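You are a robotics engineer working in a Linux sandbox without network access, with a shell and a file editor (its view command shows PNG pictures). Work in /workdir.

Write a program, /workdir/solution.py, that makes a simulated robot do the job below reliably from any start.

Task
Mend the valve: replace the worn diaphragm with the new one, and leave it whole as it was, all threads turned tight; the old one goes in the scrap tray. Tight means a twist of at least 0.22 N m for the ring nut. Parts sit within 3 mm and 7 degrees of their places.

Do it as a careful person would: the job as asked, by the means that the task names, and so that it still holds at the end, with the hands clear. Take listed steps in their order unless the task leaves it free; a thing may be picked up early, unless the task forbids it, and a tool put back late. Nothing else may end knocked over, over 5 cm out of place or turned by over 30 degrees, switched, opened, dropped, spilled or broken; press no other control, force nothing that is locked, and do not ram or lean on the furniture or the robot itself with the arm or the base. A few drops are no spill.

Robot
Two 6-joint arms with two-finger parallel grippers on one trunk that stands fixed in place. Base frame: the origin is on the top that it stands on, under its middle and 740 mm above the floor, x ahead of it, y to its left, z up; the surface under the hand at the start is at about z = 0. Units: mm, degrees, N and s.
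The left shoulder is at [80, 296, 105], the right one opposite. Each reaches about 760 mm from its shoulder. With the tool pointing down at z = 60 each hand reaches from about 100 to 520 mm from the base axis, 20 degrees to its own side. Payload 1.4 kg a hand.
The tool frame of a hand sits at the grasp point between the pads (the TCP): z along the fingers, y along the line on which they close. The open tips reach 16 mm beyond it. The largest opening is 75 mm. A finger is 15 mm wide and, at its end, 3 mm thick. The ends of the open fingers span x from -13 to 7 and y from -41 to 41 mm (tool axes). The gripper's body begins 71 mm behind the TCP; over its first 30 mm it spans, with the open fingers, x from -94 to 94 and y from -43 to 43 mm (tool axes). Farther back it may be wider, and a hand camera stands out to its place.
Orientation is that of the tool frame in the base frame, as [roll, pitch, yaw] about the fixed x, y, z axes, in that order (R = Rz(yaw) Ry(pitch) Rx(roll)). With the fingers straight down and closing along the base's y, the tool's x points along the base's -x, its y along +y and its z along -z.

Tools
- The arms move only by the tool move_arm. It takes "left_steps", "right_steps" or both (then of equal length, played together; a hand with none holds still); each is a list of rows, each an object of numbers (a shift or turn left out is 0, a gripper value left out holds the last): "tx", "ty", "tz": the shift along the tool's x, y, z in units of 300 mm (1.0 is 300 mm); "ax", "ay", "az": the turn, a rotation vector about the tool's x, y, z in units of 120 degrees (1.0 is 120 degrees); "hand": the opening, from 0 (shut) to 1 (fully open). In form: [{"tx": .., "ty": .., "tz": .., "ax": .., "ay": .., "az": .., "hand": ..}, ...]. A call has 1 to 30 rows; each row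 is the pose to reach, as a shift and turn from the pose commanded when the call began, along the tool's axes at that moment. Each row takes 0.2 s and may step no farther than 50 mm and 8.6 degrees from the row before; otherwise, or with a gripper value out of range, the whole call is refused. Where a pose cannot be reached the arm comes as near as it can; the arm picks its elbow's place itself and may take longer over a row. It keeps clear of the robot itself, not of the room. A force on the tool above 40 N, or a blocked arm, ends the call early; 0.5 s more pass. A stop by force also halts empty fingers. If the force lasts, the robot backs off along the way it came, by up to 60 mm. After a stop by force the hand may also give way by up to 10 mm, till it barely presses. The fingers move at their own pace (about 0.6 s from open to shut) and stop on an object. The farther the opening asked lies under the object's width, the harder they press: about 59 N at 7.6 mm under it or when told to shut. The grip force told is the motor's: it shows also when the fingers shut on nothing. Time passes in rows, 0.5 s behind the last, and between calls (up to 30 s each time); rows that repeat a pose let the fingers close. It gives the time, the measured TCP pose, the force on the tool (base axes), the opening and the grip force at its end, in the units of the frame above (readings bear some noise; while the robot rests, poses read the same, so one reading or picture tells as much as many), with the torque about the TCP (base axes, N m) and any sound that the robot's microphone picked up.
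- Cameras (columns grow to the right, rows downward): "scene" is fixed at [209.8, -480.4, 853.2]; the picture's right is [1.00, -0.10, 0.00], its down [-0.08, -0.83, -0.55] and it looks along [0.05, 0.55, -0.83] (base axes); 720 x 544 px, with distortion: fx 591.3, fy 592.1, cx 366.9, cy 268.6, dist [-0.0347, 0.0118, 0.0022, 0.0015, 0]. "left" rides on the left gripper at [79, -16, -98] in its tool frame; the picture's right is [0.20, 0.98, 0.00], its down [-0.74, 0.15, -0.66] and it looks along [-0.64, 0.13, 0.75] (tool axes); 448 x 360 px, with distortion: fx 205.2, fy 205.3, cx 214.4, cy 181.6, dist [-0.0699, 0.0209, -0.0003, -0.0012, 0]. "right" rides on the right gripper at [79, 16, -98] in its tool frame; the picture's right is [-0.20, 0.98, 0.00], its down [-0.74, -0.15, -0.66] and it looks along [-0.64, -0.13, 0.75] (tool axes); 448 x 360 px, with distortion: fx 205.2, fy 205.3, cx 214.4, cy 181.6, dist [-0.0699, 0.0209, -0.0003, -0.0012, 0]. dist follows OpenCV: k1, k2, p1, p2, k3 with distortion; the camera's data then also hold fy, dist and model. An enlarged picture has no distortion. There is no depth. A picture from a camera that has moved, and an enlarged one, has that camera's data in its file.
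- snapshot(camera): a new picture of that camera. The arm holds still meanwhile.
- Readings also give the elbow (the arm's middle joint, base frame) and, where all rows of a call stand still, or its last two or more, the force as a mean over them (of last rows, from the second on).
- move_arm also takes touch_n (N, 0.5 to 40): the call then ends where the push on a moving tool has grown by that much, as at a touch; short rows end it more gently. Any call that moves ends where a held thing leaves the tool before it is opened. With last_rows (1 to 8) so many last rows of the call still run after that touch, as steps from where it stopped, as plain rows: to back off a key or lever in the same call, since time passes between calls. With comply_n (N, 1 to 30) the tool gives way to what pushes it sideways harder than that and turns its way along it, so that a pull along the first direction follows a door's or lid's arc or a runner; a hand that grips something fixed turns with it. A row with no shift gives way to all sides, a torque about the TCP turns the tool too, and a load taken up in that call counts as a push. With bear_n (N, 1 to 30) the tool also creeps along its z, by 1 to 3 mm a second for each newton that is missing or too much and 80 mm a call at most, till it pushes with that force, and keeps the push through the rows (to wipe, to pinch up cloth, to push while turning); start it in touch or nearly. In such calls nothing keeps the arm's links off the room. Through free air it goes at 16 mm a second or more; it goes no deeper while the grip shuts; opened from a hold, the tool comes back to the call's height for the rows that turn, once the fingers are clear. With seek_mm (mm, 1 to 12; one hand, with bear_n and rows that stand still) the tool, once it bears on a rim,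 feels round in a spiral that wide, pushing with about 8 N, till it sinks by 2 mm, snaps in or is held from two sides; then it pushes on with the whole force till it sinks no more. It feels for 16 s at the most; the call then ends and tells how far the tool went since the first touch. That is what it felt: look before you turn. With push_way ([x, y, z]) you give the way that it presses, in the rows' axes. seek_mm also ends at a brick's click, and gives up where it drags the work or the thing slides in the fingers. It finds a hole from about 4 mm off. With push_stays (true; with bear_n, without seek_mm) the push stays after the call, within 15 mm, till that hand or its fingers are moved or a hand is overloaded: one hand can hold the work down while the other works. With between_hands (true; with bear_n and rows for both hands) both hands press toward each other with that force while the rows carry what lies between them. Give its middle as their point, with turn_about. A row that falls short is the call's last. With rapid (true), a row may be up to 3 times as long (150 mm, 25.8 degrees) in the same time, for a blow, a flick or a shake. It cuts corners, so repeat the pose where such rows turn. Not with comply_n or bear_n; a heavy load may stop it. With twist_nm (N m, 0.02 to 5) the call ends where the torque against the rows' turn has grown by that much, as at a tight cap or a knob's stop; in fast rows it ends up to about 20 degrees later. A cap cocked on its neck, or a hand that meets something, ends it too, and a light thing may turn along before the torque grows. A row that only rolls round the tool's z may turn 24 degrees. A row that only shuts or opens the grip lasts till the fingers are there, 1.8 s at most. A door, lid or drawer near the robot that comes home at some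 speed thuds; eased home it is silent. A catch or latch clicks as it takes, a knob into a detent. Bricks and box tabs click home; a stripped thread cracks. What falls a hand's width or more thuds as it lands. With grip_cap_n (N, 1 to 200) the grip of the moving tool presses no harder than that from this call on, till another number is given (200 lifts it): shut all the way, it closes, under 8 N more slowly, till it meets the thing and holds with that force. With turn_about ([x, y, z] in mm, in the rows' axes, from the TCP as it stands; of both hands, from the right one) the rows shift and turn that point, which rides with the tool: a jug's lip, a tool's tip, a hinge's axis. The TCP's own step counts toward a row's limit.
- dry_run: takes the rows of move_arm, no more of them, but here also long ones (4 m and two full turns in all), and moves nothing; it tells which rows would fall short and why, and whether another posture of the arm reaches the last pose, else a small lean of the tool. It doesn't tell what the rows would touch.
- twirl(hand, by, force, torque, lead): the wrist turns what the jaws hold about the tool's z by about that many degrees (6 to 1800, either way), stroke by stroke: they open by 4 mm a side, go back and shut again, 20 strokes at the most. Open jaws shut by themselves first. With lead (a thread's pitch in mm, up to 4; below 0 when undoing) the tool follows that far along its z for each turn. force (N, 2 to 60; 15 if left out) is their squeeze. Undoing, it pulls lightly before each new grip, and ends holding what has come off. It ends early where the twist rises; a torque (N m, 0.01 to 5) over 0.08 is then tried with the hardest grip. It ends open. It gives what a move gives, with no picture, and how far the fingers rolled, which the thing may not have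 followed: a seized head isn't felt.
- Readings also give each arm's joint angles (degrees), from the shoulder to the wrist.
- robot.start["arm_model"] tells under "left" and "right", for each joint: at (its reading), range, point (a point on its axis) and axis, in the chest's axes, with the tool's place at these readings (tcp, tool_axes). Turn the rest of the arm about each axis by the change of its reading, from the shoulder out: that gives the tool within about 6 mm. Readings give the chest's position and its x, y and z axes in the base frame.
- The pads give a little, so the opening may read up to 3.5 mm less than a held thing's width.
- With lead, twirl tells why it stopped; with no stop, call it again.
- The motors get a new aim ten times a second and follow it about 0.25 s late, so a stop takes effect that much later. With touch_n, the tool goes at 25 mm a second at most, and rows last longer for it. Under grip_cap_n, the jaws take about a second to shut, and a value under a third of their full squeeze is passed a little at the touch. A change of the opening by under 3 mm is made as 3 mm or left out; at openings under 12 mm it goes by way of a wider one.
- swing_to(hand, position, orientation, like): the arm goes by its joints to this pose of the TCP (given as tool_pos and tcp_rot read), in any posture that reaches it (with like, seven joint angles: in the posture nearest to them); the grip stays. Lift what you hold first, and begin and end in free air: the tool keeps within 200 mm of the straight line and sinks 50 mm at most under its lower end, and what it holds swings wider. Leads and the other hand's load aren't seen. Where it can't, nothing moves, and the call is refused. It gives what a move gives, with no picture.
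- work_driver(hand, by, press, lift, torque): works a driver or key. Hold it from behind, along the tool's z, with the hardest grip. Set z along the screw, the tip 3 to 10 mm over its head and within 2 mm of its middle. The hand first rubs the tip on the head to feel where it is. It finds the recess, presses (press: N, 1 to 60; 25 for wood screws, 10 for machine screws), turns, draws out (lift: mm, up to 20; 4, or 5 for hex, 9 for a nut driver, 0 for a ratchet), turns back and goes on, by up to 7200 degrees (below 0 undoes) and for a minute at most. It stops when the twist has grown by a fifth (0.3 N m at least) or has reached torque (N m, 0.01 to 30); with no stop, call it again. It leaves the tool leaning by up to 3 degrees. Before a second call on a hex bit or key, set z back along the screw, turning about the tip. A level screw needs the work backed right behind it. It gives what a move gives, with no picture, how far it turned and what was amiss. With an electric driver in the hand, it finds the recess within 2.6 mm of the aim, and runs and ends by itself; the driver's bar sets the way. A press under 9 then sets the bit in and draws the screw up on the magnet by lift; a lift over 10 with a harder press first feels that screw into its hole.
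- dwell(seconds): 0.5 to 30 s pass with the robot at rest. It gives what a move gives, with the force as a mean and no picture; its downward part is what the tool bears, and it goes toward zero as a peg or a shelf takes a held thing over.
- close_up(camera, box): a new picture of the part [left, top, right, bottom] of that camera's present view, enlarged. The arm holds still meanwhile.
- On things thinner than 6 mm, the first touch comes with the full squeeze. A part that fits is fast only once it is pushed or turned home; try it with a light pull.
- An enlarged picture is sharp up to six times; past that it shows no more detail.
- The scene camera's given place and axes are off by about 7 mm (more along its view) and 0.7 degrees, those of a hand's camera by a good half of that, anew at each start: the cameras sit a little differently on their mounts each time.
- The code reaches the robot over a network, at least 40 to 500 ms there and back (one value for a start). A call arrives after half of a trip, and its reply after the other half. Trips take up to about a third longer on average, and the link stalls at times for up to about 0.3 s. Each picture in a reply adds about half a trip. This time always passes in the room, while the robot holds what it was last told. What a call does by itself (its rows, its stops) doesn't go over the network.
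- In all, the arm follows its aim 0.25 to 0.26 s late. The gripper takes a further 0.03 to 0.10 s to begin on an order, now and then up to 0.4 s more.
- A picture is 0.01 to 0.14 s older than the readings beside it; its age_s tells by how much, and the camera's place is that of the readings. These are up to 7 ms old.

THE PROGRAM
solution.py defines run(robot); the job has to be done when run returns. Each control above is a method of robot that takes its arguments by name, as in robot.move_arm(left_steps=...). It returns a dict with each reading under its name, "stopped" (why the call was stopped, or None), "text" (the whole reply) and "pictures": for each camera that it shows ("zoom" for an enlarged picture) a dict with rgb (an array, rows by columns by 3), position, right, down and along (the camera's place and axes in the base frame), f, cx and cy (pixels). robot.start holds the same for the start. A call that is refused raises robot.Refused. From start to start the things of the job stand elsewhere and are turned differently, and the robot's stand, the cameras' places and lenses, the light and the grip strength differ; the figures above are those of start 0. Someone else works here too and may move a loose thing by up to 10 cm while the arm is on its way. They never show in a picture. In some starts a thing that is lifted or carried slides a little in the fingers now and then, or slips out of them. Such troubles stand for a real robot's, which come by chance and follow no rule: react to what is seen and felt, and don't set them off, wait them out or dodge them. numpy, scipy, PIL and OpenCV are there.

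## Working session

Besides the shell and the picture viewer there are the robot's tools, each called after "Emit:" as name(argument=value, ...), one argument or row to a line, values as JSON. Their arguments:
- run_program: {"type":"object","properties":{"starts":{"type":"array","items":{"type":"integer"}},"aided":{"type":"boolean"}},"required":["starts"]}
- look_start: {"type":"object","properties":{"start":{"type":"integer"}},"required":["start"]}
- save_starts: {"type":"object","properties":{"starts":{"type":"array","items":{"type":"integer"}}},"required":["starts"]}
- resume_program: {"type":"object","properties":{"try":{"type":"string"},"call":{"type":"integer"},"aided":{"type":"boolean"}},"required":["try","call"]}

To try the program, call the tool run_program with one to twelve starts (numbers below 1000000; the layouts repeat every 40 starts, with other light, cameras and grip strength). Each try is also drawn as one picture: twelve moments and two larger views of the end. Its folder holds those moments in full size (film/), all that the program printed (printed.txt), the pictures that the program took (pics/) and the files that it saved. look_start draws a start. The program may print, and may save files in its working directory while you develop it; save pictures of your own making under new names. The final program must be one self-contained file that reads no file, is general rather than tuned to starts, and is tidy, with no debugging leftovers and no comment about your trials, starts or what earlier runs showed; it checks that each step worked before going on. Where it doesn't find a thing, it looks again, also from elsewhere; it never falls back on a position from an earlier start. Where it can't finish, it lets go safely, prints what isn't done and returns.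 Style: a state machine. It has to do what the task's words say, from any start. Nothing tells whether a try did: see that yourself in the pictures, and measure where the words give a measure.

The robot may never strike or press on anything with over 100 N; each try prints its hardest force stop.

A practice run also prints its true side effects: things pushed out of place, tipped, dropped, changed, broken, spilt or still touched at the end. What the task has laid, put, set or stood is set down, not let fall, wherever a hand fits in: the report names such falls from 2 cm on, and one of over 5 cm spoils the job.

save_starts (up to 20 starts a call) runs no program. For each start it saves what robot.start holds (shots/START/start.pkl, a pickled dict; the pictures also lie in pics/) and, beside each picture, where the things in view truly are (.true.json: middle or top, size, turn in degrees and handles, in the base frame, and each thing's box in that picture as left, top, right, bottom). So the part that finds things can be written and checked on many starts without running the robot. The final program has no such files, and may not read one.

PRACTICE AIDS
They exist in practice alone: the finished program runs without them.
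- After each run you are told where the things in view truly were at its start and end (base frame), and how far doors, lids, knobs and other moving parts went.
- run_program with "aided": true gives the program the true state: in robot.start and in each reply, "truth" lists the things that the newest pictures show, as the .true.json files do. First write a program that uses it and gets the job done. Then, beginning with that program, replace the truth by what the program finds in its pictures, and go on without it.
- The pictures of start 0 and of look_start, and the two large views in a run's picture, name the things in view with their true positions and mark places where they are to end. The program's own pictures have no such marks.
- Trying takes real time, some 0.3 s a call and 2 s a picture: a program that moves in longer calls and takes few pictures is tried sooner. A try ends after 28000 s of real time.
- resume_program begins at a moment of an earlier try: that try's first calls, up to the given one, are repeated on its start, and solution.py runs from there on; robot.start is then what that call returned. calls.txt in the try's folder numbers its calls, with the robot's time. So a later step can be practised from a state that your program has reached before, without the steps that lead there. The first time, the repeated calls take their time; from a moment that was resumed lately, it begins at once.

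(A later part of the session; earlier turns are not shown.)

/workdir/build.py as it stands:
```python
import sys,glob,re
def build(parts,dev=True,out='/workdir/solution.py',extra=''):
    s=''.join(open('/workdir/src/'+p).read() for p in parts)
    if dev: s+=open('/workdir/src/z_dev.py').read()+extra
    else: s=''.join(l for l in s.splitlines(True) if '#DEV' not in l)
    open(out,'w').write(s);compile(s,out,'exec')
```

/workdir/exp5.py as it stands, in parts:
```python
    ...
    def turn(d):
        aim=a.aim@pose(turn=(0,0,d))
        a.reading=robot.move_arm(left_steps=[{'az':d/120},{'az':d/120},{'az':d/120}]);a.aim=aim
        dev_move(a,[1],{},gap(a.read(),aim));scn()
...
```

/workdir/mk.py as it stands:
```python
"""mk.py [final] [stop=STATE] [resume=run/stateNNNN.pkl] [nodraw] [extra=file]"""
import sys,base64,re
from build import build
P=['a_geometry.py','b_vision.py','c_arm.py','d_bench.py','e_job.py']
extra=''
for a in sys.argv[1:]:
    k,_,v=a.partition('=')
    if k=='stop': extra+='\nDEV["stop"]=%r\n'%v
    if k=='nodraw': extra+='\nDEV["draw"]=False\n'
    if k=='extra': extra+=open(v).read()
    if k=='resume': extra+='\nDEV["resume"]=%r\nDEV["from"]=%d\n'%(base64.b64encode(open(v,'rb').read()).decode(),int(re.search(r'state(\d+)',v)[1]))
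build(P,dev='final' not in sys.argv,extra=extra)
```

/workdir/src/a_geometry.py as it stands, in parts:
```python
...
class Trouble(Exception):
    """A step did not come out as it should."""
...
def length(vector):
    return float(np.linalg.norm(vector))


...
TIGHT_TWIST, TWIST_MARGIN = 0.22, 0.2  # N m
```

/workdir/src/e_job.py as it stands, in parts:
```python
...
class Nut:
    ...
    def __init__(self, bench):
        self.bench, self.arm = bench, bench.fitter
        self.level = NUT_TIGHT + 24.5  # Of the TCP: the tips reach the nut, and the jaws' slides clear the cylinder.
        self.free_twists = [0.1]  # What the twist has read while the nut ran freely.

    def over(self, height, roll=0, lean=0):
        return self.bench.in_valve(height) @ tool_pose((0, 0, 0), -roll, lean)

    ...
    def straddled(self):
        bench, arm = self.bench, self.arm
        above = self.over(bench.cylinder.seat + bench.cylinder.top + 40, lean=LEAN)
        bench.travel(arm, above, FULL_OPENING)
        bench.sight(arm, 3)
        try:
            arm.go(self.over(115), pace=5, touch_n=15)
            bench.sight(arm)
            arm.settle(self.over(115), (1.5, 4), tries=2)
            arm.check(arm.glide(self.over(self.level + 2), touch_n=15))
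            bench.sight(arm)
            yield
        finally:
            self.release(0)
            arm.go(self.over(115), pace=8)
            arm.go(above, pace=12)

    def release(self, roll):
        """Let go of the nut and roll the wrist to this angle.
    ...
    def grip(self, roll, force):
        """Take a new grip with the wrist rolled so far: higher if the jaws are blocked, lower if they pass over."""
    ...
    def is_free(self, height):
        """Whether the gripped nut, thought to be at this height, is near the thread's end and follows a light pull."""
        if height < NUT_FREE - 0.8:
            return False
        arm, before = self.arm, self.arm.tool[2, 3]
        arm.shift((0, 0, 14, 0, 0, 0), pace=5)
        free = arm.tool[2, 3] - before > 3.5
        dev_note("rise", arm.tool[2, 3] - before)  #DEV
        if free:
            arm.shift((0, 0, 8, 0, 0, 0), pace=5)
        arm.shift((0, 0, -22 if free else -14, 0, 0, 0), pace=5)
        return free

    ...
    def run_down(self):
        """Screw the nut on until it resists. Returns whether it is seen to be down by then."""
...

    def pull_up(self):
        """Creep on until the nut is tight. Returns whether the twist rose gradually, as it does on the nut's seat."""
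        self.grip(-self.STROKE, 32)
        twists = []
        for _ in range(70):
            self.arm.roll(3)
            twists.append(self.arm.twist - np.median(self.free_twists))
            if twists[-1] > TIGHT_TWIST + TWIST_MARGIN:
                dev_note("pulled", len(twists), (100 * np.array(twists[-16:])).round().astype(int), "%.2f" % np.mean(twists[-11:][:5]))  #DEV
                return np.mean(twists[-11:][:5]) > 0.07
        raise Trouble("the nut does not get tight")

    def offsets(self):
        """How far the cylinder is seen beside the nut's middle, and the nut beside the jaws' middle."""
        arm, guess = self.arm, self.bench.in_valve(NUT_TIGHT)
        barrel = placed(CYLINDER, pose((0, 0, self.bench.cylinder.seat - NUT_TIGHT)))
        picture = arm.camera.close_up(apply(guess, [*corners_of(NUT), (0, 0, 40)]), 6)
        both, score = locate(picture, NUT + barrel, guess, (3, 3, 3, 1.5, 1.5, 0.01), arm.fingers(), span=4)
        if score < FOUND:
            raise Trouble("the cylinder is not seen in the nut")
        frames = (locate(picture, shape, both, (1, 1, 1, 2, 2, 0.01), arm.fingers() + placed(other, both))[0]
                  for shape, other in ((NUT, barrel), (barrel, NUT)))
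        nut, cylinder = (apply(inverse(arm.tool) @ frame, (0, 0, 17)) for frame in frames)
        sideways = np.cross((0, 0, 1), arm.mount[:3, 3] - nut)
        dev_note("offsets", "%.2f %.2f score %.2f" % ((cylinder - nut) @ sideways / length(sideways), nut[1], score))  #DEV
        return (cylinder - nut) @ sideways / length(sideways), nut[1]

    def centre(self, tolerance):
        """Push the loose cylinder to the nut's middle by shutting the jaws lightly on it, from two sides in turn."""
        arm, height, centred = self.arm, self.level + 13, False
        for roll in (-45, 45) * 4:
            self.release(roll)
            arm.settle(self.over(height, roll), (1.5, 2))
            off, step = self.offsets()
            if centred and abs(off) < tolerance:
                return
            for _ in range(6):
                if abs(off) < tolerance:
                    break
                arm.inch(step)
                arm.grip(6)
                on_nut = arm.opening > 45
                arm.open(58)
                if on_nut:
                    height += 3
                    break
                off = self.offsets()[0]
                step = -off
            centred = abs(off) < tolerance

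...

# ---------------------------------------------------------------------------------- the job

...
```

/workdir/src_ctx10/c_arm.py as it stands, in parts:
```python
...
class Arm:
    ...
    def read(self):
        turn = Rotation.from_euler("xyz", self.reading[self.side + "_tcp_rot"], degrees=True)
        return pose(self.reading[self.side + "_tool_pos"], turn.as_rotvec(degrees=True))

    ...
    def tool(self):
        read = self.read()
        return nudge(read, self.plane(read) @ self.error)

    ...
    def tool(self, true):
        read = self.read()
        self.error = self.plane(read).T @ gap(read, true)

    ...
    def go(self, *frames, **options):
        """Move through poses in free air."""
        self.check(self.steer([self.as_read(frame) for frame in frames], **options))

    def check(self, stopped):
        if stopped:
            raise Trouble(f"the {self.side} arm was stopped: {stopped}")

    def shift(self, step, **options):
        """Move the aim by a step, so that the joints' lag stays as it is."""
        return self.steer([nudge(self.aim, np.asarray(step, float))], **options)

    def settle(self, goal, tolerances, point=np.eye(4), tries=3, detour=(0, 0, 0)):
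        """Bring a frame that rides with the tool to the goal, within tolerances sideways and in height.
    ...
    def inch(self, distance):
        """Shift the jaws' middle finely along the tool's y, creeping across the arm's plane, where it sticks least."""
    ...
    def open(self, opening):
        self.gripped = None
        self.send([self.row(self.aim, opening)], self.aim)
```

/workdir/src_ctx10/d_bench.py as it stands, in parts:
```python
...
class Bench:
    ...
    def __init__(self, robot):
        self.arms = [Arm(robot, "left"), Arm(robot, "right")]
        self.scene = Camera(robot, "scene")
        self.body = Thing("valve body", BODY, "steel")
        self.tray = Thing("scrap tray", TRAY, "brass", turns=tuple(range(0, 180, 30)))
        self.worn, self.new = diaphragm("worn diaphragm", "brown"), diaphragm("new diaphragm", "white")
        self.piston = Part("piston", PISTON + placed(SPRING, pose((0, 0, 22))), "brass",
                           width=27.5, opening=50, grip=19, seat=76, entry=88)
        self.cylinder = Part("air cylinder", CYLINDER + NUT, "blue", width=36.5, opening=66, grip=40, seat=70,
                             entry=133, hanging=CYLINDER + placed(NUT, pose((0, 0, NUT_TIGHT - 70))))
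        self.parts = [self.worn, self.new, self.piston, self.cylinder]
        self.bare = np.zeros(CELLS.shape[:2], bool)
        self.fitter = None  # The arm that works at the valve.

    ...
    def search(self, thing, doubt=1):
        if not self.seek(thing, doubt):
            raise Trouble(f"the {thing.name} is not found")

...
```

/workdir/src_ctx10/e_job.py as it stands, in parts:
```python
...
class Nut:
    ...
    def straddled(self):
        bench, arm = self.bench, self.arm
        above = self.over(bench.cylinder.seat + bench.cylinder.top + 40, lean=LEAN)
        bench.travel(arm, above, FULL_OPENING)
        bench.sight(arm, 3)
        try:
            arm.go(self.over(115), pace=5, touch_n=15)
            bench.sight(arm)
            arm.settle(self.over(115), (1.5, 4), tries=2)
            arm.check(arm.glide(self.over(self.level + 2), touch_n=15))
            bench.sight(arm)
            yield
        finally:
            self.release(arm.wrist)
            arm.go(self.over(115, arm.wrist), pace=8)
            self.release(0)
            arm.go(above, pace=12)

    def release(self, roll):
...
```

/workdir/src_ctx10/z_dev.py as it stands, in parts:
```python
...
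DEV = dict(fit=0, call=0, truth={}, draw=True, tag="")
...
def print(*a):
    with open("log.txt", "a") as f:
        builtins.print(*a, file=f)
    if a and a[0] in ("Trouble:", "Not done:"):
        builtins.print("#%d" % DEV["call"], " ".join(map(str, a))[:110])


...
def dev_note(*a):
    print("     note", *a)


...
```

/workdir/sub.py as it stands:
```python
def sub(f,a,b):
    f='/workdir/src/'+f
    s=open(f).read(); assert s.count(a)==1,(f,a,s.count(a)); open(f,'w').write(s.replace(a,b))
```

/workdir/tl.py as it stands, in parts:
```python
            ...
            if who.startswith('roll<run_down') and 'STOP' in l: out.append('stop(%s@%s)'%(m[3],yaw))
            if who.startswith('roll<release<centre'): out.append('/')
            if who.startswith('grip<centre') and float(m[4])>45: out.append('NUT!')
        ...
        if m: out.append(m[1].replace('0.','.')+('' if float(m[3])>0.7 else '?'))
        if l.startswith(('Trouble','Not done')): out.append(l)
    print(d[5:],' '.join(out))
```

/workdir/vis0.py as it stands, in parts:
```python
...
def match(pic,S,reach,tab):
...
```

```bash
cd /workdir; for s in 455 457; do n=$(grep -n "^Trouble" runs/083_start$s/log.txt | head -1 | cut -d: -f1); sed -n "$((n-52)),$((n+3))p" runs/083_start$s/log.txt | grep -v "fit [0-9]" | cut -c1-210; echo; done
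```

```text
#85 [135] r roll<release<grip n10 : at [ 258.6 -193.8   91.1] lag [-0.7 -2.2 -2.2  0.   0.2 -1.1] F [0.1, 2.1, 3.0] M [-0.06, -0.02, 0.05] w 72.3 g 0.1  
#86 [136] r settle<grip<undo n1 : at [ 256.3 -197.2   87.4] lag [ 1.9 -0.8 -2.   0.2 -0.5 -0.6] F [1.7, 1.6, 1.5] M [-0.05, 0.02, -0.02] w 72.3 g 0.1  
#87 [136] r settle<grip<undo n1 : at [ 256.5 -197.2   87.2] lag [ 4.3  0.5 -1.7  0.2 -0.5 -0.6] F [-2.9, 1.0, -0.6] M [-0.06, 0.06, -0.03] w 72.3 g 0.1  
#88 [137] r settle<grip<undo n1 : at [ 256.9 -197.1   86.2] lag [ 4.1  1.1  0.1  0.3 -0.7 -0.6] F [-3.3, -1.6, -0.6] M [-0.08, 0.09, -0.03] w 72.3 g 0.1  
#89 [139] r grip<grip<undo n1 {'grip_cap_n': 25}: at [ 261.9 -195.5   85.9] lag [-2.1 -0.8  0.4  0.1  0.4 -0.3] F [0.0, -0.7, -0.4] M [-0.02, -0.08, 0.02] w 53.7 g 21.0  
        TRUTH ring nut ([260.0, -200.0, 77.0], 0) 31.0
#90 [141] r roll<undo<<lambda> n6 : at [ 256.2 -196.6   83.8] lag [ 3.6  0.3  2.5 -0.1 -1.2  0.7] F [-5.7, -1.1, 0.3] M [-0.21, -0.25, -0.11] w 53.7 g 21.5  
#91 [142] r shift<undo<<lambda> n1 : at [ 256.1 -196.4   83.8] lag [ 2.6  0.   2.2 -0.1 -0.9  0.5] F [-3.7, 0.2, 0.8] M [-0.19, -0.22, -0.06] w 53.7 g 20.9  
#92 [143] r shift<is_free<undo n3 : at [ 256.1 -196.7   86.6] lag [ 2.3  0.3 13.1  0.4 -1.8  0.4] F [-5.9, -2.5, -14.8] M [-0.01, -0.16, -0.07] w 54.0 g 21.9  
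     note rise 2.799999999999997
#93 [145] r shift<is_free<undo n3 : at [ 256.9 -196.    85.7] lag [ -0.3  -0.6 -10.1   0.1  -0.7   0.2] F [0.9, 1.6, -1.3] M [0.03, 0.04, -0.06] w 54.0 g 21.6  
        TRUTH ring nut ([260.0, -200.0, 78.0], 0) 141.0
#94 [147] r roll<undo<<lambda> n6 : at [ 260.  -196.5   88.6] lag [-3.2  0.3 -5.9  0.3  0.5  0. ] F [2.7, 0.5, 2.8] M [0.15, 0.02, -0.03] w 53.7 g 21.4  
#95 [148] r shift<undo<<lambda> n1 : at [ 260.2 -197.2   88.7] lag [-1.6  0.8 -2.3  0.3  0.5  0.1] F [2.6, 1.7, 1.3] M [0.18, -0.19, -0.06] w 53.7 g 21.4  
#96 [149] r shift<is_free<undo n3 : at [ 259.2 -197.7   88.9] lag [-0.6  1.3 11.5  0.4  0.2 -0.1] F [-1.3, -2.3, -12.4] M [0.1, -0.24, -0.09] w 53.7 g 21.0  
     note rise 0.19999999999998863
#97 [150] r shift<is_free<undo n3 : at [ 260.2 -196.7   88.5] lag [ -1.2  -0.7 -10.6   0.3   0.5  -0.2] F [0.1, -0.1, 0.8] M [0.11, -0.08, -0.05] w 53.7 g 20.7  
#98 [151] r open<release<grip n1 : at [ 260.1 -196.7   88.5] lag [-0.2 -0.2 -3.   0.3  0.5 -0.2] F [0.9, 0.0, 0.4] M [-0.04, 0.02, -0.03] w 71.7 g 0.1  
#99 [154] r roll<release<grip n11 : at [ 263.9 -194.7   89.1] lag [-4.  -2.2 -3.6  0.3  1.4 -1.5] F [3.4, 2.0, 1.3] M [0.0, -0.04, 0.05] w 71.7 g 0.1  
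#100 [155] r settle<grip<undo n1 : at [ 257.8 -196.2   86.2] lag [-0.4 -1.9 -0.6  0.2  0.4 -0.7] F [2.0, 1.7, 0.6] M [-0.05, 0.0, 0.03] w 71.7 g 0.1  
#101 [157] r grip<grip<undo n1 {'grip_cap_n': 25}: at [ 261.6 -196.    86.7] lag [-4.2 -2.1 -1.1 -0.3  1.2  0.1] F [2.2, 1.2, -0.8] M [-0.01, 0.12, 0.05] w 53.7 g 21.5  
        TRUTH ring nut ([260.0, -200.0, 78.0], 0) -111.0
#102 [159] r roll<undo<<lambda> n6 : at [ 256.1 -196.3   84. ] lag [ 2.9 -1.   2.  -1.2 -0.1  0.8] F [-4.0, -1.4, 0.4] M [-0.11, -0.18, -0.13] w 53.7 g 21.1  
#103 [160] r shift<undo<<lambda> n1 : at [ 255.9 -196.7   84.1] lag [ 2.6 -0.4  2.  -0.8 -0.1  0.6] F [-4.8, -0.9, -0.7] M [0.01, -0.09, -0.06] w 53.7 g 21.2  
        TRUTH ring nut ([260.0, -200.0, 78.0], 0) -112.0
#104 [161] r shift<is_free<undo n3 : at [ 255.9 -196.7   88. ] lag [ 2.3 -0.4 11.9 -0.2 -0.6  0.3] F [-6.3, -3.7, -14.8] M [-0.01, -0.09, -0.03] w 54.0 g 21.7  
     note rise 3.9000000000000057
        TRUTH ring nut ([260.0, -200.0, 78.0], 0) -117.0
#105 [163] r shift<is_free<undo n2 : at [ 256.3 -196.7   95.5] lag [ 0.2 -0.1  3.4 -0.  -1.   0.2] F [-4.4, -2.7, -13.7] M [0.09, -0.12, -0.04] w 53.1 g 22.1  
#106 [165] r shift<is_free<undo n5 : at [ 257.2 -196.    94.3] lag [ -0.7  -0.8 -17.8  -0.5  -0.1   0.2] F [3.8, 1.5, 6.5] M [-0.03, 0.21, -0.08] w 53.1 g 22.3  
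#107 [166] r open<release<straddled n1 : at [ 254.3 -197.7   89. ] lag [ 2.8  1.6  2.3 -0.2 -0.4  0.1] F [-0.1, 0.0, 1.8] M [-0.01, 0.11, -0.02] w 72.0 g 0.1  
#108 [167] r go<straddled<__exit__ n4 : at [ 257.4 -196.7  108.3] lag [ 1.5  0.8  6.7 -0.4 -0.3 -0.2] F [-0.8, -0.4, -2.0] M [0.06, -0.04, -0.01] w 72.0 g 0.1  
#109 [169] r go<straddled<__exit__ n7 : at [ 260.  -197.   179.8] lag [-1.1  1.1  4.2  0.5 -0.5 -0.2] F [2.6, 2.7, 0.1] M [-0.05, 0.01, -0.01] w 72.0 g 0.1  
Done: ring nut undone
=== STATE LIFT_CYLINDER call 109 real 288 error [('right', array([-0.3, -1.3, -0.2, -0.5,  2.9,  0.3])), ('left', array([ 0. , -0. , -4.6,  0.5,  2.4,  0. ]))]
#111 [171] r go<cross<travel n2 : at [ 258.5 -197.5  181.2] lag [-2.2  0.2  2.8  0.5 -0.3 -0.3] F [-0.1, 1.2, -3.1] M [0.03, -0.13, 0.0] w 66.0 g 0.0  
#113 [174] r go<pick<fetch n12 {'touch_n': 15}: at [ 256.5 -197.2  124.7] lag [-0.2 -0.1 -2.7  0.4 -0.1 -0.3] F [2.6, 3.3, 3.6] M [-0.04, 0.06, -0.04] w 66.0 g 0.0  
#115 [176] r shift<pick<fetch n3 {'touch_n': 15}: at [ 256.  -197.2  110.8] lag [ 0.3  0.3 -3.5  0.5 -0.2 -0.3] F [1.1, 2.5, 1.9] M [-0.08, 0.02, -0.05] w 66.0 g 0.1  
#116 [179] r grip<pick<fetch n1 {'grip_cap_n': 25}: at [ 256.3 -197.2  109.8] lag [-0.   0.3 -2.   0.6 -0.2 -0.4] F [0.4, 0.3, -0.2] M [-0.05, 0.0, -0.02] w 36.3 g 21.8  
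        TRUTH air cylinder ([259.0, -200.0, 113.0], 0) -90.0
#117 [181] r shift<glide<draw_out n5 {'touch_n': 20}: at [ 255.5 -197.5  116.4] lag [ 0.7  0.7 10.2  0.8 -0.5 -0.5] F [-1.1, -0.6, -12.1] M [0.17, -0.12, 0.0] w 36.3 g 21.9  
        TRUTH air cylinder ([259.0, -201.0, 113.0], 0) -94.0
        TRUTH ring nut ([260.0, -200.0, 78.0], 0) -120.0
#118 [182] r shift<glide<draw_out n6 {'touch_n': 20}: at [ 254.9 -198.4  122.2] lag [ 1.4  1.6 20.   2.  -3.1 -0.5] F [-1.4, -0.9, -23.6] M [0.17, -0.06, -0.01] w 36.0 g 24.5  
#119 [184] r shift<glide<draw_out n4 {'touch_n': 12}: at [ 255.2 -197.7  121.9] lag [ 2.2  1.3 -9.   0.4 -0.7 -0.2] F [2.9, 1.0, -9.1] M [0.1, 0.09, 0.04] w 36.0 g 23.9  
        TRUTH air cylinder ([260.0, -200.0, 108.0], 1) -94.0
#120 [187] r bear<draw_out<pick n10 {'bear_n': 3, 'push_way': [0.19304480504235288, 0.007542595405604756, 0.9811609513737831]}: at [ 255.7 -196.6  115.4] lag [ 0.2 -0.7  3.6 -0.3  0.7 -0.2] F [2.3, 1.0, 5.1] M 
        TRUTH air cylinder ([261.0, -200.0, 107.0], 0) -94.0
#121 [188] r open<let_go<draw_out n1 : at [ 260.4 -194.   115.9] lag [-4.5 -3.2  2.4 -0.9  1.8  0. ] F [3.7, 1.1, 2.3] M [-0.04, 0.07, 0.0] w 52.2 g 0.1  
#122 [191] r shift<let_go<draw_out n11 : at [ 259.7 -194.   195.6] lag [-1.5 -1.6  3.5 -1.   1.6  0.1] F [-1.7, -1.0, -2.7] M [0.02, -0.05, 0.0] w 52.2 g 0.0  
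Trouble: the air cylinder is held back
#124 [192] r open<free_hand<free_hands n1 : at [ 259.7 -193.9  195.8] lag [-1.1 -1.2  2.3 -0.6  0.9  0. ] F [-1.2, -1.7, -2.6] M [0.03, -0.05, 0.05] w 66.0 g 0.0  
#125 [193] r shift<free_hand<free_hands n1 : at [ 259.7 -193.9  195.8] lag [-1.1 -1.2  2.3 -0.5  0.9  0. ] F [-0.1, -0.6, -1.2] M [0.04, -0.02, 0.03] w 66.0 g 0.0  
#126 [194] l open<free_hand<free_hands n1 : at [178.9 448.2 190.7] lag [ 2.7 -2.1 -0.7 -0.  -0.2 -0.2] F [0.5, -0.5, -0.5] M [0.05, -0.01, 0.06] w 75.0 g 0.0  

        TRUTH ring nut ([260.0, -200.0, 78.0], 0) 118.0
#94 [168] r roll<undo<<lambda> n6 : at [ 263.8 -196.1   90.5] lag [ 1.2 -2.6 -4.4 -0.5 -0.6 -0.1] F [2.7, 2.2, 3.8] M [-0.01, 0.21, -0.13] w 53.6 g 20.3  
#95 [169] r shift<undo<<lambda> n1 : at [ 263.8 -196.4   90.5] lag [ 0.7 -1.2 -2.1 -0.5 -0.6  0. ] F [2.2, 2.9, 4.3] M [-0.04, 0.24, -0.06] w 53.3 g 20.7  
        TRUTH ring nut ([260.0, -200.0, 78.0], 0) 119.0
#96 [170] r shift<is_free<undo n3 : at [ 263.5 -197.4   90.9] lag [ 1.  -0.2 11.5 -0.  -1.2 -0.5] F [-1.6, -0.6, -10.9] M [-0.04, -0.08, -0.11] w 53.3 g 21.2  
     note rise 0.4000000000000057
#97 [172] r shift<is_free<undo n3 : at [ 264.2 -196.7   90.7] lag [ -0.4  -0.8 -10.8  -0.3  -0.7  -0.4] F [3.7, 3.8, 3.9] M [-0.13, 0.31, -0.07] w 53.3 g 20.9  
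#98 [173] r open<release<grip n1 : at [ 264.5 -197.3   90.6] lag [-0.4  0.4 -2.9 -0.1 -0.6 -0.4] F [2.1, 2.1, 2.6] M [0.1, 0.04, 0.01] w 72.4 g 0.1  
        TRUTH ring nut ([260.0, -200.0, 78.0], 0) 116.0
#99 [176] r roll<release<grip n10 : at [ 264.4 -200.4   88.5] lag [-0.3  3.5 -0.8  0.8 -0.4 -1.3] F [-0.1, 0.3, -0.1] M [0.07, -0.05, 0.02] w 72.4 g 0.1  
#100 [178] r grip<grip<undo n1 {'grip_cap_n': 25}: at [ 262.3 -201.1   87.8] lag [ 1.8  3.6  0.   0.6 -0.6 -0.8] F [2.8, 1.7, 2.8] M [-0.09, 0.27, 0.05] w 53.6 g 21.8  
        TRUTH ring nut ([260.0, -200.0, 78.0], 0) -136.0
#101 [180] r roll<undo<<lambda> n6 : at [ 264.9 -198.9   89.5] lag [-1.2  0.5 -1.7 -0.6  0.8  0.9] F [0.5, 0.4, 3.7] M [0.14, 0.06, -0.09] w 53.6 g 21.9  
#102 [181] r shift<undo<<lambda> n1 : at [ 264.5 -199.    89.7] lag [-0.8  0.6 -1.4 -0.5  0.4  0.8] F [0.9, -0.4, -0.3] M [0.13, 0.04, -0.11] w 53.6 g 21.7  
#103 [183] r shift<is_free<undo n3 : at [ 264.3 -199.2   90.4] lag [-0.6  0.8 11.9 -0.  -0.6  0.7] F [-3.8, -1.5, -10.9] M [-0.02, -0.13, -0.06] w 53.6 g 21.6  
     note rise 0.7000000000000028
#104 [184] r shift<is_free<undo n3 : at [ 265.2 -198.5   89.3] lag [-1.1 -0.5 -9.9 -0.  -0.2  0.6] F [2.2, 0.9, 3.1] M [0.08, 0.11, -0.08] w 53.6 g 21.8  
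        TRUTH ring nut ([260.0, -200.0, 78.0], 1) -26.0
#105 [186] r roll<undo<<lambda> n6 : at [ 264.7 -197.5   91.4] lag [ 0.2 -1.2 -5.1 -0.4 -0.3 -0. ] F [-0.6, 1.4, 0.7] M [0.11, -0.01, -0.04] w 53.6 g 21.6  
#106 [188] r shift<undo<<lambda> n1 : at [ 264.6 -197.5   91.4] lag [ 0.2 -0.7 -2.5 -0.3 -0.4 -0. ] F [0.9, 2.6, 2.6] M [0.05, 0.03, -0.07] w 53.6 g 21.8  
        TRUTH air cylinder ([259.0, -201.0, 107.0], 0) -90.0
        TRUTH ring nut ([258.0, -202.0, 84.0], 0) -25.0
#107 [189] r shift<is_free<undo n3 : at [ 262.1 -199.5   97.3] lag [ 2.7  1.3  5.6  0.3 -1.  -0.2] F [-0.7, 0.1, -2.6] M [0.1, -0.02, -0.05] w 53.6 g 21.3  
     note rise 5.900000000000006
        TRUTH air cylinder ([259.0, -202.0, 107.0], 0) -91.0
        TRUTH ring nut ([258.0, -202.0, 92.0], 0) -25.0
#108 [190] r shift<is_free<undo n2 : at [ 262.3 -199.6  105. ] lag [ 1.1  0.7  2.9  0.4 -1.  -0.3] F [-0.5, 0.6, -3.0] M [0.08, -0.03, 0.02] w 53.6 g 21.9  
        TRUTH ring nut ([258.0, -202.0, 79.0], 0) -25.0
#109 [192] r shift<is_free<undo n5 : at [ 262.6 -199.    91.7] lag [ 0.7  0.1 -6.  -0.  -0.4 -0.2] F [0.6, 2.3, 4.2] M [0.11, 0.05, -0.01] w 53.6 g 21.5  
        TRUTH air cylinder ([260.0, -200.0, 107.0], 0) -91.0
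        TRUTH ring nut ([260.0, -200.0, 78.0], 0) -25.0
#110 [193] r open<release<straddled n1 : at [ 262.7 -199.2   91.8] lag [ 0.2  0.2 -3.1  0.1 -0.4 -0.3] F [0.9, 1.4, 2.4] M [0.06, 0.06, 0.01] w 71.6 g 0.1  
        TRUTH ring nut ([260.0, -200.0, 78.0], 0) -29.0
#111 [195] r roll<release<straddled n6 : at [ 257.1 -202.3   88. ] lag [ 5.8  3.3  0.8  0.8 -1.  -0.9] F [-2.4, -0.6, -0.6] M [-0.01, 0.05, 0.08] w 71.6 g 0.1  
#112 [197] r go<straddled<__exit__ n4 : at [ 264.5 -200.9  113.7] lag [-0.6  0.5  1.3  0.2 -0.1 -0.6] F [-2.6, -1.4, -1.8] M [0.03, -0.03, 0.05] w 71.6 g 0.0  
#113 [199] r go<straddled<__exit__ n6 : at [ 265.7 -200.9  179.8] lag [-1.8  0.5  4.2  0.8 -0.9 -0. ] F [-0.9, -0.2, -3.6] M [0.05, -0.05, 0.05] w 71.6 g 0.1  
Done: ring nut undone
=== STATE LIFT_CYLINDER call 113 real 348 error [('right', array([ 2. ,  0.8,  0.9,  1.5, -0.7, -0.3])), ('left', array([ 0. ,  0. , -1.8, -0.6,  1.3,  0. ]))]
#115 [201] r go<cross<travel n2 : at [ 264.  -201.2  182.6] lag [-2.8 -0.5  1.4  0.6 -0.5 -0. ] F [1.4, 0.5, -0.6] M [0.03, -0.06, 0.07] w 65.5 g 0.1  
#117 [205] r go<pick<fetch n13 {'touch_n': 15}: at [ 263.  -203.4  124.4] lag [-1.8  1.7 -2.4  0.4 -0.6 -0.2] F [1.8, 0.8, 1.7] M [0.02, 0.03, 0.03] w 65.5 g 0.1  
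#119 [208] r shift<pick<fetch n3 {'touch_n': 15}: at [ 261.5 -201.8  109.9] lag [-1.5  2.  -2.   0.4 -0.6 -0.2] F [2.3, 0.0, 2.2] M [0.03, 0.06, 0.05] w 65.5 g 0.1  
#120 [210] r grip<pick<fetch n1 {'grip_cap_n': 25}: at [ 261.6 -201.1  109.3] lag [-1.5  1.2 -1.3  0.7 -0.2  0.1] F [-1.3, -1.9, 0.3] M [0.04, -0.03, 0.06] w 36.4 g 22.6  
        TRUTH air cylinder ([259.0, -200.0, 113.0], 0) -91.0
#121 [212] r shift<glide<draw_out n5 {'touch_n': 20}: at [ 261.2 -201.5  115.9] lag [-1.1  1.7 10.9  1.1 -0.9  0.1] F [-3.5, -0.9, -12.4] M [0.12, -0.09, 0.02] w 36.4 g 22.6  
        TRUTH air cylinder ([259.0, -199.0, 113.0], 0) -96.0
        TRUTH ring nut ([260.0, -200.0, 78.0], 0) -32.0
#122 [214] r shift<glide<draw_out n6 {'touch_n': 20}: at [ 259.5 -201.5  131.1] lag [ 2.   1.  10.6  1.4 -2.2 -0. ] F [-0.9, -1.5, -15.2] M [0.17, 0.02, 0.0] w 36.4 g 20.6  
        TRUTH air cylinder ([260.0, -200.0, 107.0], 0) -90.0
        TRUTH ring nut ([260.0, -200.0, 78.0], 0) -28.0
#123 [218] r shift<glide<draw_out n7 {'touch_n': 20}: at [ 262.8 -201.   175.4] lag [ -0.2   0.6 -14.7  -0.6   1.5   0.2] F [-0.7, 0.5, -0.1] M [-0.03, -0.03, -0.03] w 0.0 g 44.5 STOP stopped in row 7 (right ha
Trouble: the air cylinder has left the fingers
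#125 [220] r open<free_hand<free_hands n1 : at [ 262.7 -200.8  175.4] lag [ 0.1 -0.1 -3.  -0.4  0.9  0.1] F [-0.3, 0.4, -0.2] M [0.02, 0.02, 0.07] w 14.0 g 0.1  
#126 [221] r shift<free_hand<free_hands n1 : at [ 262.7 -200.8  175.4] lag [ 0.1 -0.1 -3.  -0.4  0.9  0.1] F [-0.3, 0.4, -0.6] M [0.02, 0.02, -0.03] w 14.0 g 0.0  
#127 [223] r go<cross<travel n3 : at [ 233.6 -215.6  194.2] lag [-3.  -1.1 -4.2 -0.2  1.5  0.3] F [1.2, 1.0, 1.8] M [0.0, -0.05, 0.0] w 14.0 g 0.1  
```

```bash
cd /workdir; sed -n '/^def tool_pose/,/^$/p;/^CYLINDER/,/^TIGHT_TWIST/p;/^NUT/p' src/a_geometry.py | head -50; sed -n '/def dev_resume/,$p' src/z_dev.py | head -40; python3 - <<'E'
import glob,re,numpy as np
rows=[]
for d in sorted(glob.glob('runs/*/log.txt')):
    if not re.match(r'runs/(03[0-3]|074|08[23])',d): continue
    L=open(d).read().split('\n')
    z=None
    for i,l in enumerate(L):
        m=re.search(r'TRUTH ring nut \(\[\S+, \S+, (\S+)\]',l)
        if m: z=float(m[1])
        if 'note rise' in l:
            m=re.search(r'lag \[\s*(\S+)\s+(\S+)\s+(\S+).* F \[\S+, \S+, (\S+)\]',L[i-1])
            if m and z: rows.append((z,float(l.split()[-1]),float(m[3]),float(m[4])))
r=np.array(rows); f=r[:,0]>79.5
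for name,s in (('free',r[f]),('held',r[~f])):
    print(name,len(s))
    for k,n in ((1,'rise'),(2,'lag'),(3,'Fz')): print('  ',n,np.sort(s[:,k])[[0,1,2,3,len(s)//2,-4,-3,-2,-1]].round(1))
E
```

```text
def tool_pose(place, heading, lean=0):
    """The tool with its fingers down, leaning by so much toward the heading."""
    return pose(place, (0, 0, heading)) @ pose(turn=(0, 180 - lean, 0))

CYLINDER = [lathe([(18.4, 9), (18.4, 60), (15.6, 63.3)], "blue"),
            lathe([(5.9, 63.3), (5.9, 74)], "steel", traced=False)]
NUT = [lathe([(26.9, 0), (27.6, 1.3), (27.6, 16.2), (26.35, 18)], "red")]
NUT = [lathe([(26.9, 0), (27.6, 1.3), (27.6, 16.2), (26.35, 18)], "red")]
TRUNK = lathe([(45, 0), (45, 100)], "dark", sides=16)
TRAY_FLOOR = 4
TRAY = tray_shape()
NUT_TIGHT, NUT_FREE = 63, 69  # Height of the nut's foot at the two ends of its thread.
NUT_TIGHT, NUT_FREE = 63, 69  # Height of the nut's foot at the two ends of its thread.
TIGHT_TWIST, TWIST_MARGIN = 0.22, 0.2  # N m
def dev_resume(robot):
    import io
    class U(pickle.Unpickler):
        def persistent_load(self, k):
            kind, *rest = k.split()
            return robot if kind == "robot" else globals()[rest[0]] if kind == "class" else State[rest[0]] if kind == "state" else np.zeros((int(rest[0]), int(rest[1]), 3), np.uint8)
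    job = U(io.BytesIO(base64.b64decode(DEV["resume"]))).load()
    for a in job.bench.arms:
        a.reading = robot.start
    DEV["call"] = DEV["from"]
    return job


class DevRobot:
    def __init__(self, robot):
        self.robot, self.Refused = robot, robot.Refused
        self.start = dict(robot.start)

    def __getattr__(self, name):
        if name.startswith("__"):

        def call(**kw):
            r = (dev_inject(self.robot, kw) if name == "move_arm" and DEV.get("inject") else None) or getattr(self.robot, name)(**kw)
            DEV["call"] += 1
            for t in r.get("truth") or []:
                if "centre" in t:
                    now = (t["centre"], t["tilt"], t["yaw"] if t["name"] == "ring nut" else 0)
                    if DEV["truth"].get(t["name"]) != now:
                        print("        TRUTH", t["name"], now[:2], t["yaw"])
                    DEV["truth"][t["name"]] = now
            return r
        return call
free 61
   rise [ 4.8  5.   5.4  5.6  7.9 10.9 11.3 12.5 12.8]
   lag [1.  1.6 1.8 2.1 4.1 6.4 6.5 6.7 7. ]
   Fz [-4.5 -4.5 -4.2 -4.  -2.7 -1.8 -1.7 -1.4 -1.3]
held 197
   rise [0.1 0.2 0.2 0.2 0.7 2.5 2.6 2.8 3.9]
   lag [10.5 10.6 10.6 10.6 12.4 15.2 15.4 15.8 15.9]
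   Fz [-15.  -14.8 -14.8 -14.8 -10.3  -6.7  -6.6  -6.6  -6. ]
```

```bash
cd /workdir; cat > ed6.py <<'E'
from sub import sub
import re
sub('e_job.py', '''            self.release(0)
            arm.go(self.over(115), pace=8)
            arm.go(above, pace=12)
''', '''            self.release(arm.wrist)
            arm.go(self.over(115, arm.wrist), pace=8)
            arm.roll(-arm.wrist)
            arm.go(above, pace=12)
''')
sub('e_job.py', '''        arm, before = self.arm, self.arm.tool[2, 3]
        arm.shift((0, 0, 14, 0, 0, 0), pace=5)
        free = arm.tool[2, 3] - before > 3.5
        dev_note("rise", arm.tool[2, 3] - before)  #DEV
''', '''        arm, goal = self.arm, self.arm.aim[2, 3] + 14
        arm.shift((0, 0, 14, 0, 0, 0), pace=5)
        free = goal - arm.read()[2, 3] < 8.7
        dev_note("short by", goal - arm.read()[2, 3])  #DEV
''')
sub('d_bench.py', 'opening=66, grip=40, seat=70', 'opening=66, grip=45, seat=70')
s=open('src/e_job.py').read()
a=s.index('    def pull_up(self):'); b=s.index('    def offsets(self):')
s=s[:a]+'''    def pull_up(self):
        """Creep on until the twist is well over what the nut needs to be tight."""
        self.grip(-self.STROKE, 32)
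        twists = []  #DEV
        for _ in range(70):
            self.arm.roll(3)
            twists.append(self.arm.twist - np.median(self.free_twists))  #DEV
            if self.arm.twist - np.median(self.free_twists) > TIGHT_TWIST + TWIST_MARGIN:
                dev_note("pulled", len(twists), (100 * np.array(twists[-16:])).round().astype(int), "%.2f" % np.mean(twists[-11:][:5]))  #DEV
                return
        raise Trouble("the nut does not get tight")

    def beside_barrel(self, roll):
        self.release(roll)
        self.arm.settle(self.over(self.level + self.lift, roll), (1.5, 2))

'''+s[b:]
a=s.index('    def centre(self, tolerance):'); b=s.index('# ---------------------------------------------------------------------------------- the job')
s=s[:a]+'''    def centre(self):
        """Push the loose cylinder to the nut's middle by shutting the jaws lightly on it, from two sides in turn."""
        arm, other = self.arm, np.inf
        for roll in (-45, 45) * 6:
            self.beside_barrel(roll)
            off, step = self.offsets()
            if np.hypot(off, other) < 0.18:
                return
            for _ in range(6):
                if abs(off) < 0.12:
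                    break
                arm.inch(step)
                arm.grip(6)
                on_nut = arm.opening > 45
                arm.open(58)
                if on_nut:
                    self.lift += 3
                    break
                off = self.offsets()[0]
                step = -off
            other = off

    def is_centred(self):
        offs = []
        for roll in (45, -45):
            self.beside_barrel(roll)
            offs.append(self.offsets()[0])
        dev_note("at last", np.round(offs, 2))  #DEV
        return length(offs) < 0.27

    def tighten(self):
        """Returns whether the nut is tight and right down; if it is not, it has jammed.

        Over a cylinder that stands off centre, the nut misses its seat and binds on the flange.
        So it is eased, the cylinder is centred, and only then is it pulled up.
        """
        with self.straddled():
            if not any(self.run_down() for _ in range(3)):
                return False
            for _ in range(4):
                self.grip(self.STROKE / 2, 40)
                self.arm.check(self.arm.roll(-self.STROKE))
                with suppress(Trouble):
                    self.centre()
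                self.pull_up()
                with suppress(Trouble):
                    if self.is_centred():
                        break
            return True


'''+s[b:]
s=s.replace('''        self.free_twists = [0.1]''','''        self.lift = 13  # So much higher, the tips shut on the cylinder instead.
        self.free_twists = [0.1]''')
open('src/e_job.py','w').write(s)
t=open('tl.py').read()
t=t.replace("if who.startswith('roll<release<centre'): out.append('/')","if who.startswith('roll<release<beside'): out.append('/')").replace("        if l.startswith(('Trouble'","        if 'at last' in l: out.append('=')\n        if l.startswith(('Trouble'")
open('tl.py','w').write(t)
E
PYTHONPATH=. python3 ed6.py; cat > x_grip.py <<'E'

_res = dev_resume
def dev_resume(robot):
    job = _res(robot)
    job.bench.cylinder.grip = 45
    return job
E
python3 mk.py nodraw resume=runs/083_start568/state0240.pkl extra=x_grip.py
```

```text
(no output)
```

Emit:
resume_program(
  try="083_start568",
  call=240,
  aided=true,
)

```text
start 568: the program ran to its end; ended at 607 s after 225 calls; force stops 0; side effects: none; picture: runs/084_start568/film.png
truly, at the start (base frame, mm): new diaphragm middle [191.0, 74.0, 13.0], turned -155.0 degrees; air cylinder middle [310.0, 0.0, 107.0], turned -90.0 degrees; ring nut middle [310.0, 0.0, 72.0], turned -90.0 degrees; scrap tray top [248.0, -173.0, 4.0], turned -171.0 degrees; scrap tray middle [248.0, -173.0, 16.0], turned -171.0 degrees; leaflet middle [536.0, -65.0, 133.0], turned -110.0 degrees
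truly, at the end (base frame, mm): air cylinder middle [310.0, 0.0, 107.0], turned -51.0 degrees; ring nut middle [310.0, 0.0, 72.0], turned 37.0 degrees; scrap tray middle [248.0, -173.0, 16.0], turned -171.0 degrees
```

```bash
cd /workdir; python3 tl.py 084; grep -v "fit [0-9]" runs/084_start568/log.txt | cut -c1-200 | head -70
```

```text
084_start568 stop(-0.23@-20) / -.64? .04 / -.31 .20 -.21 -.40 -.49 -.39 -.25 / .03 / -.24 .09 / .09 n18[1 1 6 2 12 22 1 22 5 7 36 2 49] ramp 0.09 TIGHT(0.59@37) / .08 / .10 =
=== STATE FIT_CYLINDER call 240 real -0 error [('right', array([-0. , -5.8, -6. , -2.2,  3.4,  0.1])), ('left', array([-0. , -0. ,  2.3,  2.8, -3.1,  0. ]))]
        TRUTH new diaphragm ([311.0, 0.0, 75.0], 0) -154.0
        TRUTH valve piston ([311.0, 1.0, 91.0], 0) -89.0
        TRUTH return spring ([311.0, 0.0, 112.0], 0) -89.0
        TRUTH air cylinder ([245.0, -22.0, 38.0], 1) -90.0
        TRUTH ring nut ([245.0, -22.0, 13.0], 9) 0.0
        TRUTH worn diaphragm ([249.0, -172.0, 17.0], 0) -104.0
        TRUTH scrap tray ([248.0, -173.0, 16.0], 0) -171.0
        TRUTH leaflet ([536.0, -65.0, 133.0], 0) -110.0
     spot scene air cylinder [255. -25.  -0.] -> (array([262.2, -21.2,  -2. ]), 5.9, 0) score 0.62
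#244 [331] r go<cross<travel n8 : at [252.2 -22.7 133.6] lag [ 4.  -0.9  2.6  0.2 -0.6 -1.5] F [1.9, 2.5, 2.2] M [-0.01, 0.1, 0.06] w 65.5 g 0.1  
#245 [332] r go<cross<travel n2 : at [253.7 -22.9 110.7] lag [ 2.5 -0.8  1.1 -0.1 -0.6 -0.8] F [1.2, 5.0, 2.3] M [-0.12, 0.07, 0.03] w 65.5 g 0.1  
#247 [336] r go<pick<fetch n12 {'touch_n': 15}: at [241.7 -17.1  64.5] lag [-0.5  0.9 -5.1 -0.7  0.3 -0.4] F [-0.3, -2.2, 1.4] M [-0.06, 0.05, 0.04] w 65.5 g 0.0  
#249 [337] r shift<pick<fetch n4 {'touch_n': 15}: at [238.3 -14.5  46.5] lag [-0.9  0.2 -3.3 -0.7  0.3 -0.5] F [1.0, 0.2, 1.6] M [0.0, 0.09, 0.03] w 65.5 g 0.0  
        TRUTH air cylinder ([245.0, -22.0, 37.0], 1) -90.0
#250 [340] r grip<pick<fetch n1 {'grip_cap_n': 25}: at [237.8 -14.6  44.3] lag [-0.3  0.3 -0.7 -0.6  0.3 -0.4] F [-1.5, -4.1, -0.2] M [0.09, 0.01, 0.03] w 36.4 g 22.8  
        TRUTH air cylinder ([242.0, -26.0, 56.0], 2) -90.0
        TRUTH ring nut ([242.0, -27.0, 21.0], 2) 0.0
#251 [341] r shift<pick<fetch n4 : at [235.7 -18.7  63.3] lag [ 1.8  4.4 12.3  1.3 -0.8 -0.4] F [0.3, 0.3, -4.0] M [0.07, 0.02, 0.03] w 36.4 g 22.6  
     note hold [0.77] [ 0.78  0.47 -0.41  0.69 -1.82  0.  ] 0 0
        TRUTH air cylinder ([241.0, -23.0, 132.0], 2) -89.0
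        TRUTH ring nut ([241.0, -23.0, 97.0], 2) 0.0
#253 [343] r go<cross<travel n4 : at [236.1 -17.2 138.7] lag [-0.3 -1.4  0.  -0.1  0.  -0.2] F [0.7, -0.2, -1.4] M [0.1, -0.01, 0.02] w 36.4 g 22.7  
        TRUTH air cylinder ([308.0, 4.0, 195.0], 1) -53.0
        TRUTH ring nut ([309.0, 4.0, 160.0], 1) 37.0
#254 [345] r go<cross<travel n8 : at [306.7   4.3 202.2] lag [ 0.8 -1.5 -7.5 -0.5  0.7  0.2] F [-5.9, -5.4, -7.6] M [0.06, 0.01, -0.09] w 36.4 g 22.2  
        TRUTH air cylinder ([309.0, 3.0, 178.0], 1) -53.0
        TRUTH ring nut ([309.0, 3.0, 143.0], 1) 37.0
#255 [346] r go<cross<travel n1 : at [307.4   4.2 185.4] lag [ 0.1 -1.4  3.2  0.6 -0.2  0.3] F [3.1, 3.8, 2.4] M [-0.07, 0.05, -0.07] w 36.4 g 22.6  
     note hold [0.85] [ 0. -0. -0.  0. -0. -0.] 0 0
        TRUTH air cylinder ([310.0, 2.0, 173.0], 1) -53.0
        TRUTH ring nut ([310.0, 2.0, 138.0], 1) 37.0
#258 [348] r settle<line_up<fit n3 : at [307.    3.1 180.7] lag [ 0.5 -1.2  3.7  0.7 -0.2  0.2] F [3.6, 6.3, 3.6] M [-0.07, 0.06, -0.1] w 36.4 g 22.9  
     note hold [0.81] [ 0. -0.  0.  0. -0.  0.] 0 0
        TRUTH air cylinder ([311.0, 1.0, 156.0], 1) -53.0
        TRUTH ring nut ([311.0, 1.0, 121.0], 1) 37.0
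#261 [350] r shift<glide<fit n5 {'touch_n': 12}: at [307.3   2.5 164. ] lag [ 0.4 -0.4  2.8  0.7 -0.2  0.3] F [3.2, 5.3, 2.2] M [-0.06, 0.01, -0.07] w 36.4 g 22.3  
        TRUTH air cylinder ([311.0, 2.0, 140.0], 1) -53.0
        TRUTH ring nut ([311.0, 1.0, 105.0], 1) 37.0
#262 [352] r shift<glide<fit n5 {'touch_n': 12}: at [307.2   3.  147.2] lag [ 0.6 -0.5  2.9  0.7 -0.2  0.3] F [4.8, 6.8, 2.8] M [-0.09, 0.02, -0.03] w 36.4 g 22.4  
        TRUTH air cylinder ([311.0, 1.0, 122.0], 1) -53.0
        TRUTH ring nut ([311.0, 0.0, 87.0], 1) 37.0
#263 [353] r shift<glide<fit n5 {'touch_n': 12}: at [307.    3.  129.9] lag [ 1.  -0.5  3.4  0.7 -0.2  0.3] F [2.9, 3.5, 1.1] M [-0.05, 0.01, -0.08] w 36.4 g 22.9  
        TRUTH valve piston ([311.0, 0.0, 91.0], 0) -89.0
        TRUTH air cylinder ([311.0, 0.0, 108.0], 1) -52.0
        TRUTH ring nut ([310.0, 0.0, 78.0], 0) 40.0
#264 [355] r shift<glide<fit n5 {'touch_n': 12}: at [306.8   2.5 115.5] lag [ 1.4  0.1  1.   0.6 -0.3  0.3] F [0.4, 0.0, -0.6] M [-0.03, -0.03, 0.0] w 36.4 g 22.2  
        TRUTH air cylinder ([311.0, 0.0, 107.0], 0) -52.0
#265 [358] r bear<fit<<lambda> n10 {'bear_n': 4, 'push_way': [0.23010798476908267, 0.005334255353167848, 0.9731504822304403]}: at [306.6   2.4 114.4] lag [1.6 0.2 2.1 0.1 0.  0.2] F [1.6, 3.9, 5.6] M 
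     note seated miss [-0.53  0.43 -0.6   0.21  0.17 -0.01]
#267 [359] r open<let_go<fit n1 : at [309.3   3.9 112.9] lag [ 0.1 -1.3  3.4 -0.3  0.3  0.2] F [2.3, 2.2, 2.3] M [-0.09, 0.1, 0.01] w 52.2 g 0.1  
#268 [362] r shift<let_go<fit n10 : at [308.7   2.5 188.3] lag [ 0.7  0.3  4.4 -1.1  1.   0.2] F [-5.1, -6.3, -6.2] M [0.04, -0.02, -0.02] w 52.2 g 0.0  
     note released [-1.05 -0.65  0.01 -0.01  1.68  0.  ]
Done: air cylinder fitted
=== STATE TIGHTEN_NUT call 270 real 70 error [('right', array([-0.3, -4.5, -5.9, -2.5,  3.3,  0.3])), ('left', array([-0. , -0. ,  2.3,  2.8, -3.1,  0. ]))]
#272 [364] r go<cross<travel n2 : at [308.8   4.3 183.1] lag [ 0.1  0.6  3.   0.   0.3 -0.3] F [0.3, -0.4, 0.9] M [-0.06, -0.01, -0.02] w 74.9 g 0.1  
#274 [368] r go<straddled<__enter__ n15 {'touch_n': 15}: at [309.8   6.9 114.9] lag [-0.9 -2.   0.1 -0.8  0.9 -0.1] F [-1.3, -1.0, 0.4] M [-0.02, -0.04, -0.03] w 74.9 g 0.0  
#276 [369] r settle<straddled<__enter__ n1 : at [308.6   4.7 111.3] lag [-0.8 -1.8  3.8  0.2  0.1 -0.1] F [1.9, 3.0, 1.9] M [-0.06, 0.02, -0.02] w 74.9 g 0.1  
#277 [371] r shift<glide<straddled n6 {'touch_n': 15}: at [308.8   4.6  86.6] lag [-0.6 -1.   5.5  0.6 -0.3  0. ] F [2.7, 5.3, 1.9] M [-0.05, -0.03, -0.03] w 74.9 g 0.0  
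#279 [373] r roll<release<grip n5 : at [310.    3.4  86.7] lag [-1.1  0.2  2.6  0.6 -0.5  0.5] F [4.3, 4.3, 1.1] M [-0.06, 0.01, -0.09] w 74.9 g 0.1  
#280 [374] r settle<grip<run_down n1 : at [309.4   3.5  85.9] lag [-1.9  1.2  3.4  0.6 -0.5  0.4] F [2.7, 2.5, 1.5] M [-0.04, 0.05, 0.01] w 74.9 g 0.1  
#281 [374] r settle<grip<run_down n1 : at [308.7   3.8  86.2] lag [-1.7  1.4  2.2  0.6 -0.5  0.3] F [2.5, 2.7, 0.4] M [-0.03, 0.02, 0.0] w 74.9 g 0.1  
        TRUTH ring nut ([310.0, 0.0, 78.0], 0) 39.0
#282 [376] r grip<grip<run_down n1 {'grip_cap_n': 25}: at [308.    4.7  86.2] lag [-0.9  0.6  2.1  0.3 -0.3  0.1] F [1.1, 0.9, -0.2] M [0.24, -0.04, 0.06] w 53.3 g 22.6  
#283 [377] r shift<run_down<<genexpr> n1 : at [308.    4.9  86. ] lag [-0.9  0.4 -1.7  0.3 -0.3  0.1] F [2.7, 2.8, 2.8] M [-0.02, 0.12, 0.03] w 53.3 g 22.8  
        TRUTH ring nut ([310.0, 0.0, 77.0], 0) 180.0
#284 [382] r roll<run_down<<genexpr> n19 {'twist_nm': 0.2}: at [309.9   6.4  86.5] lag [-2.8 -1.2 -2.2 -0.1  0.5 -0.9] F [4.1, 4.8, 3.8] M [-0.19, -0.03, 0.08] w 53.3 g 22.2  
#285 [383] r open<release<grip n1 : at [307.9   4.8  84.2] lag [-0.2  0.7  0.6  0.1  0.1 -0.5] F [3.7, 2.8, 1.9] M [-0.12, 0.05, 0.1] w 72.0 g 0.0  
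#286 [384] r shift<release<grip n1 : at [307.4   4.9  84.3] lag [ 0.3  0.6  3.7  0.1  0.  -0.4] F [0.7, 1.3, 0.1] M [0.02, -0.06, 0.02] w 72.0 g 0.1  
#287 [387] r roll<release<grip n10 : at [307.7   5.3  84.9] lag [-0.1  0.1  2.4  0.3 -0.5  0.5] F [4.4, 6.4, 3.0] M [-0.02, 0.1, -0.05] w 72.0 g 0.0  
```

```bash
cd /workdir; python3 mk.py nodraw
```

```text
(no output)
```

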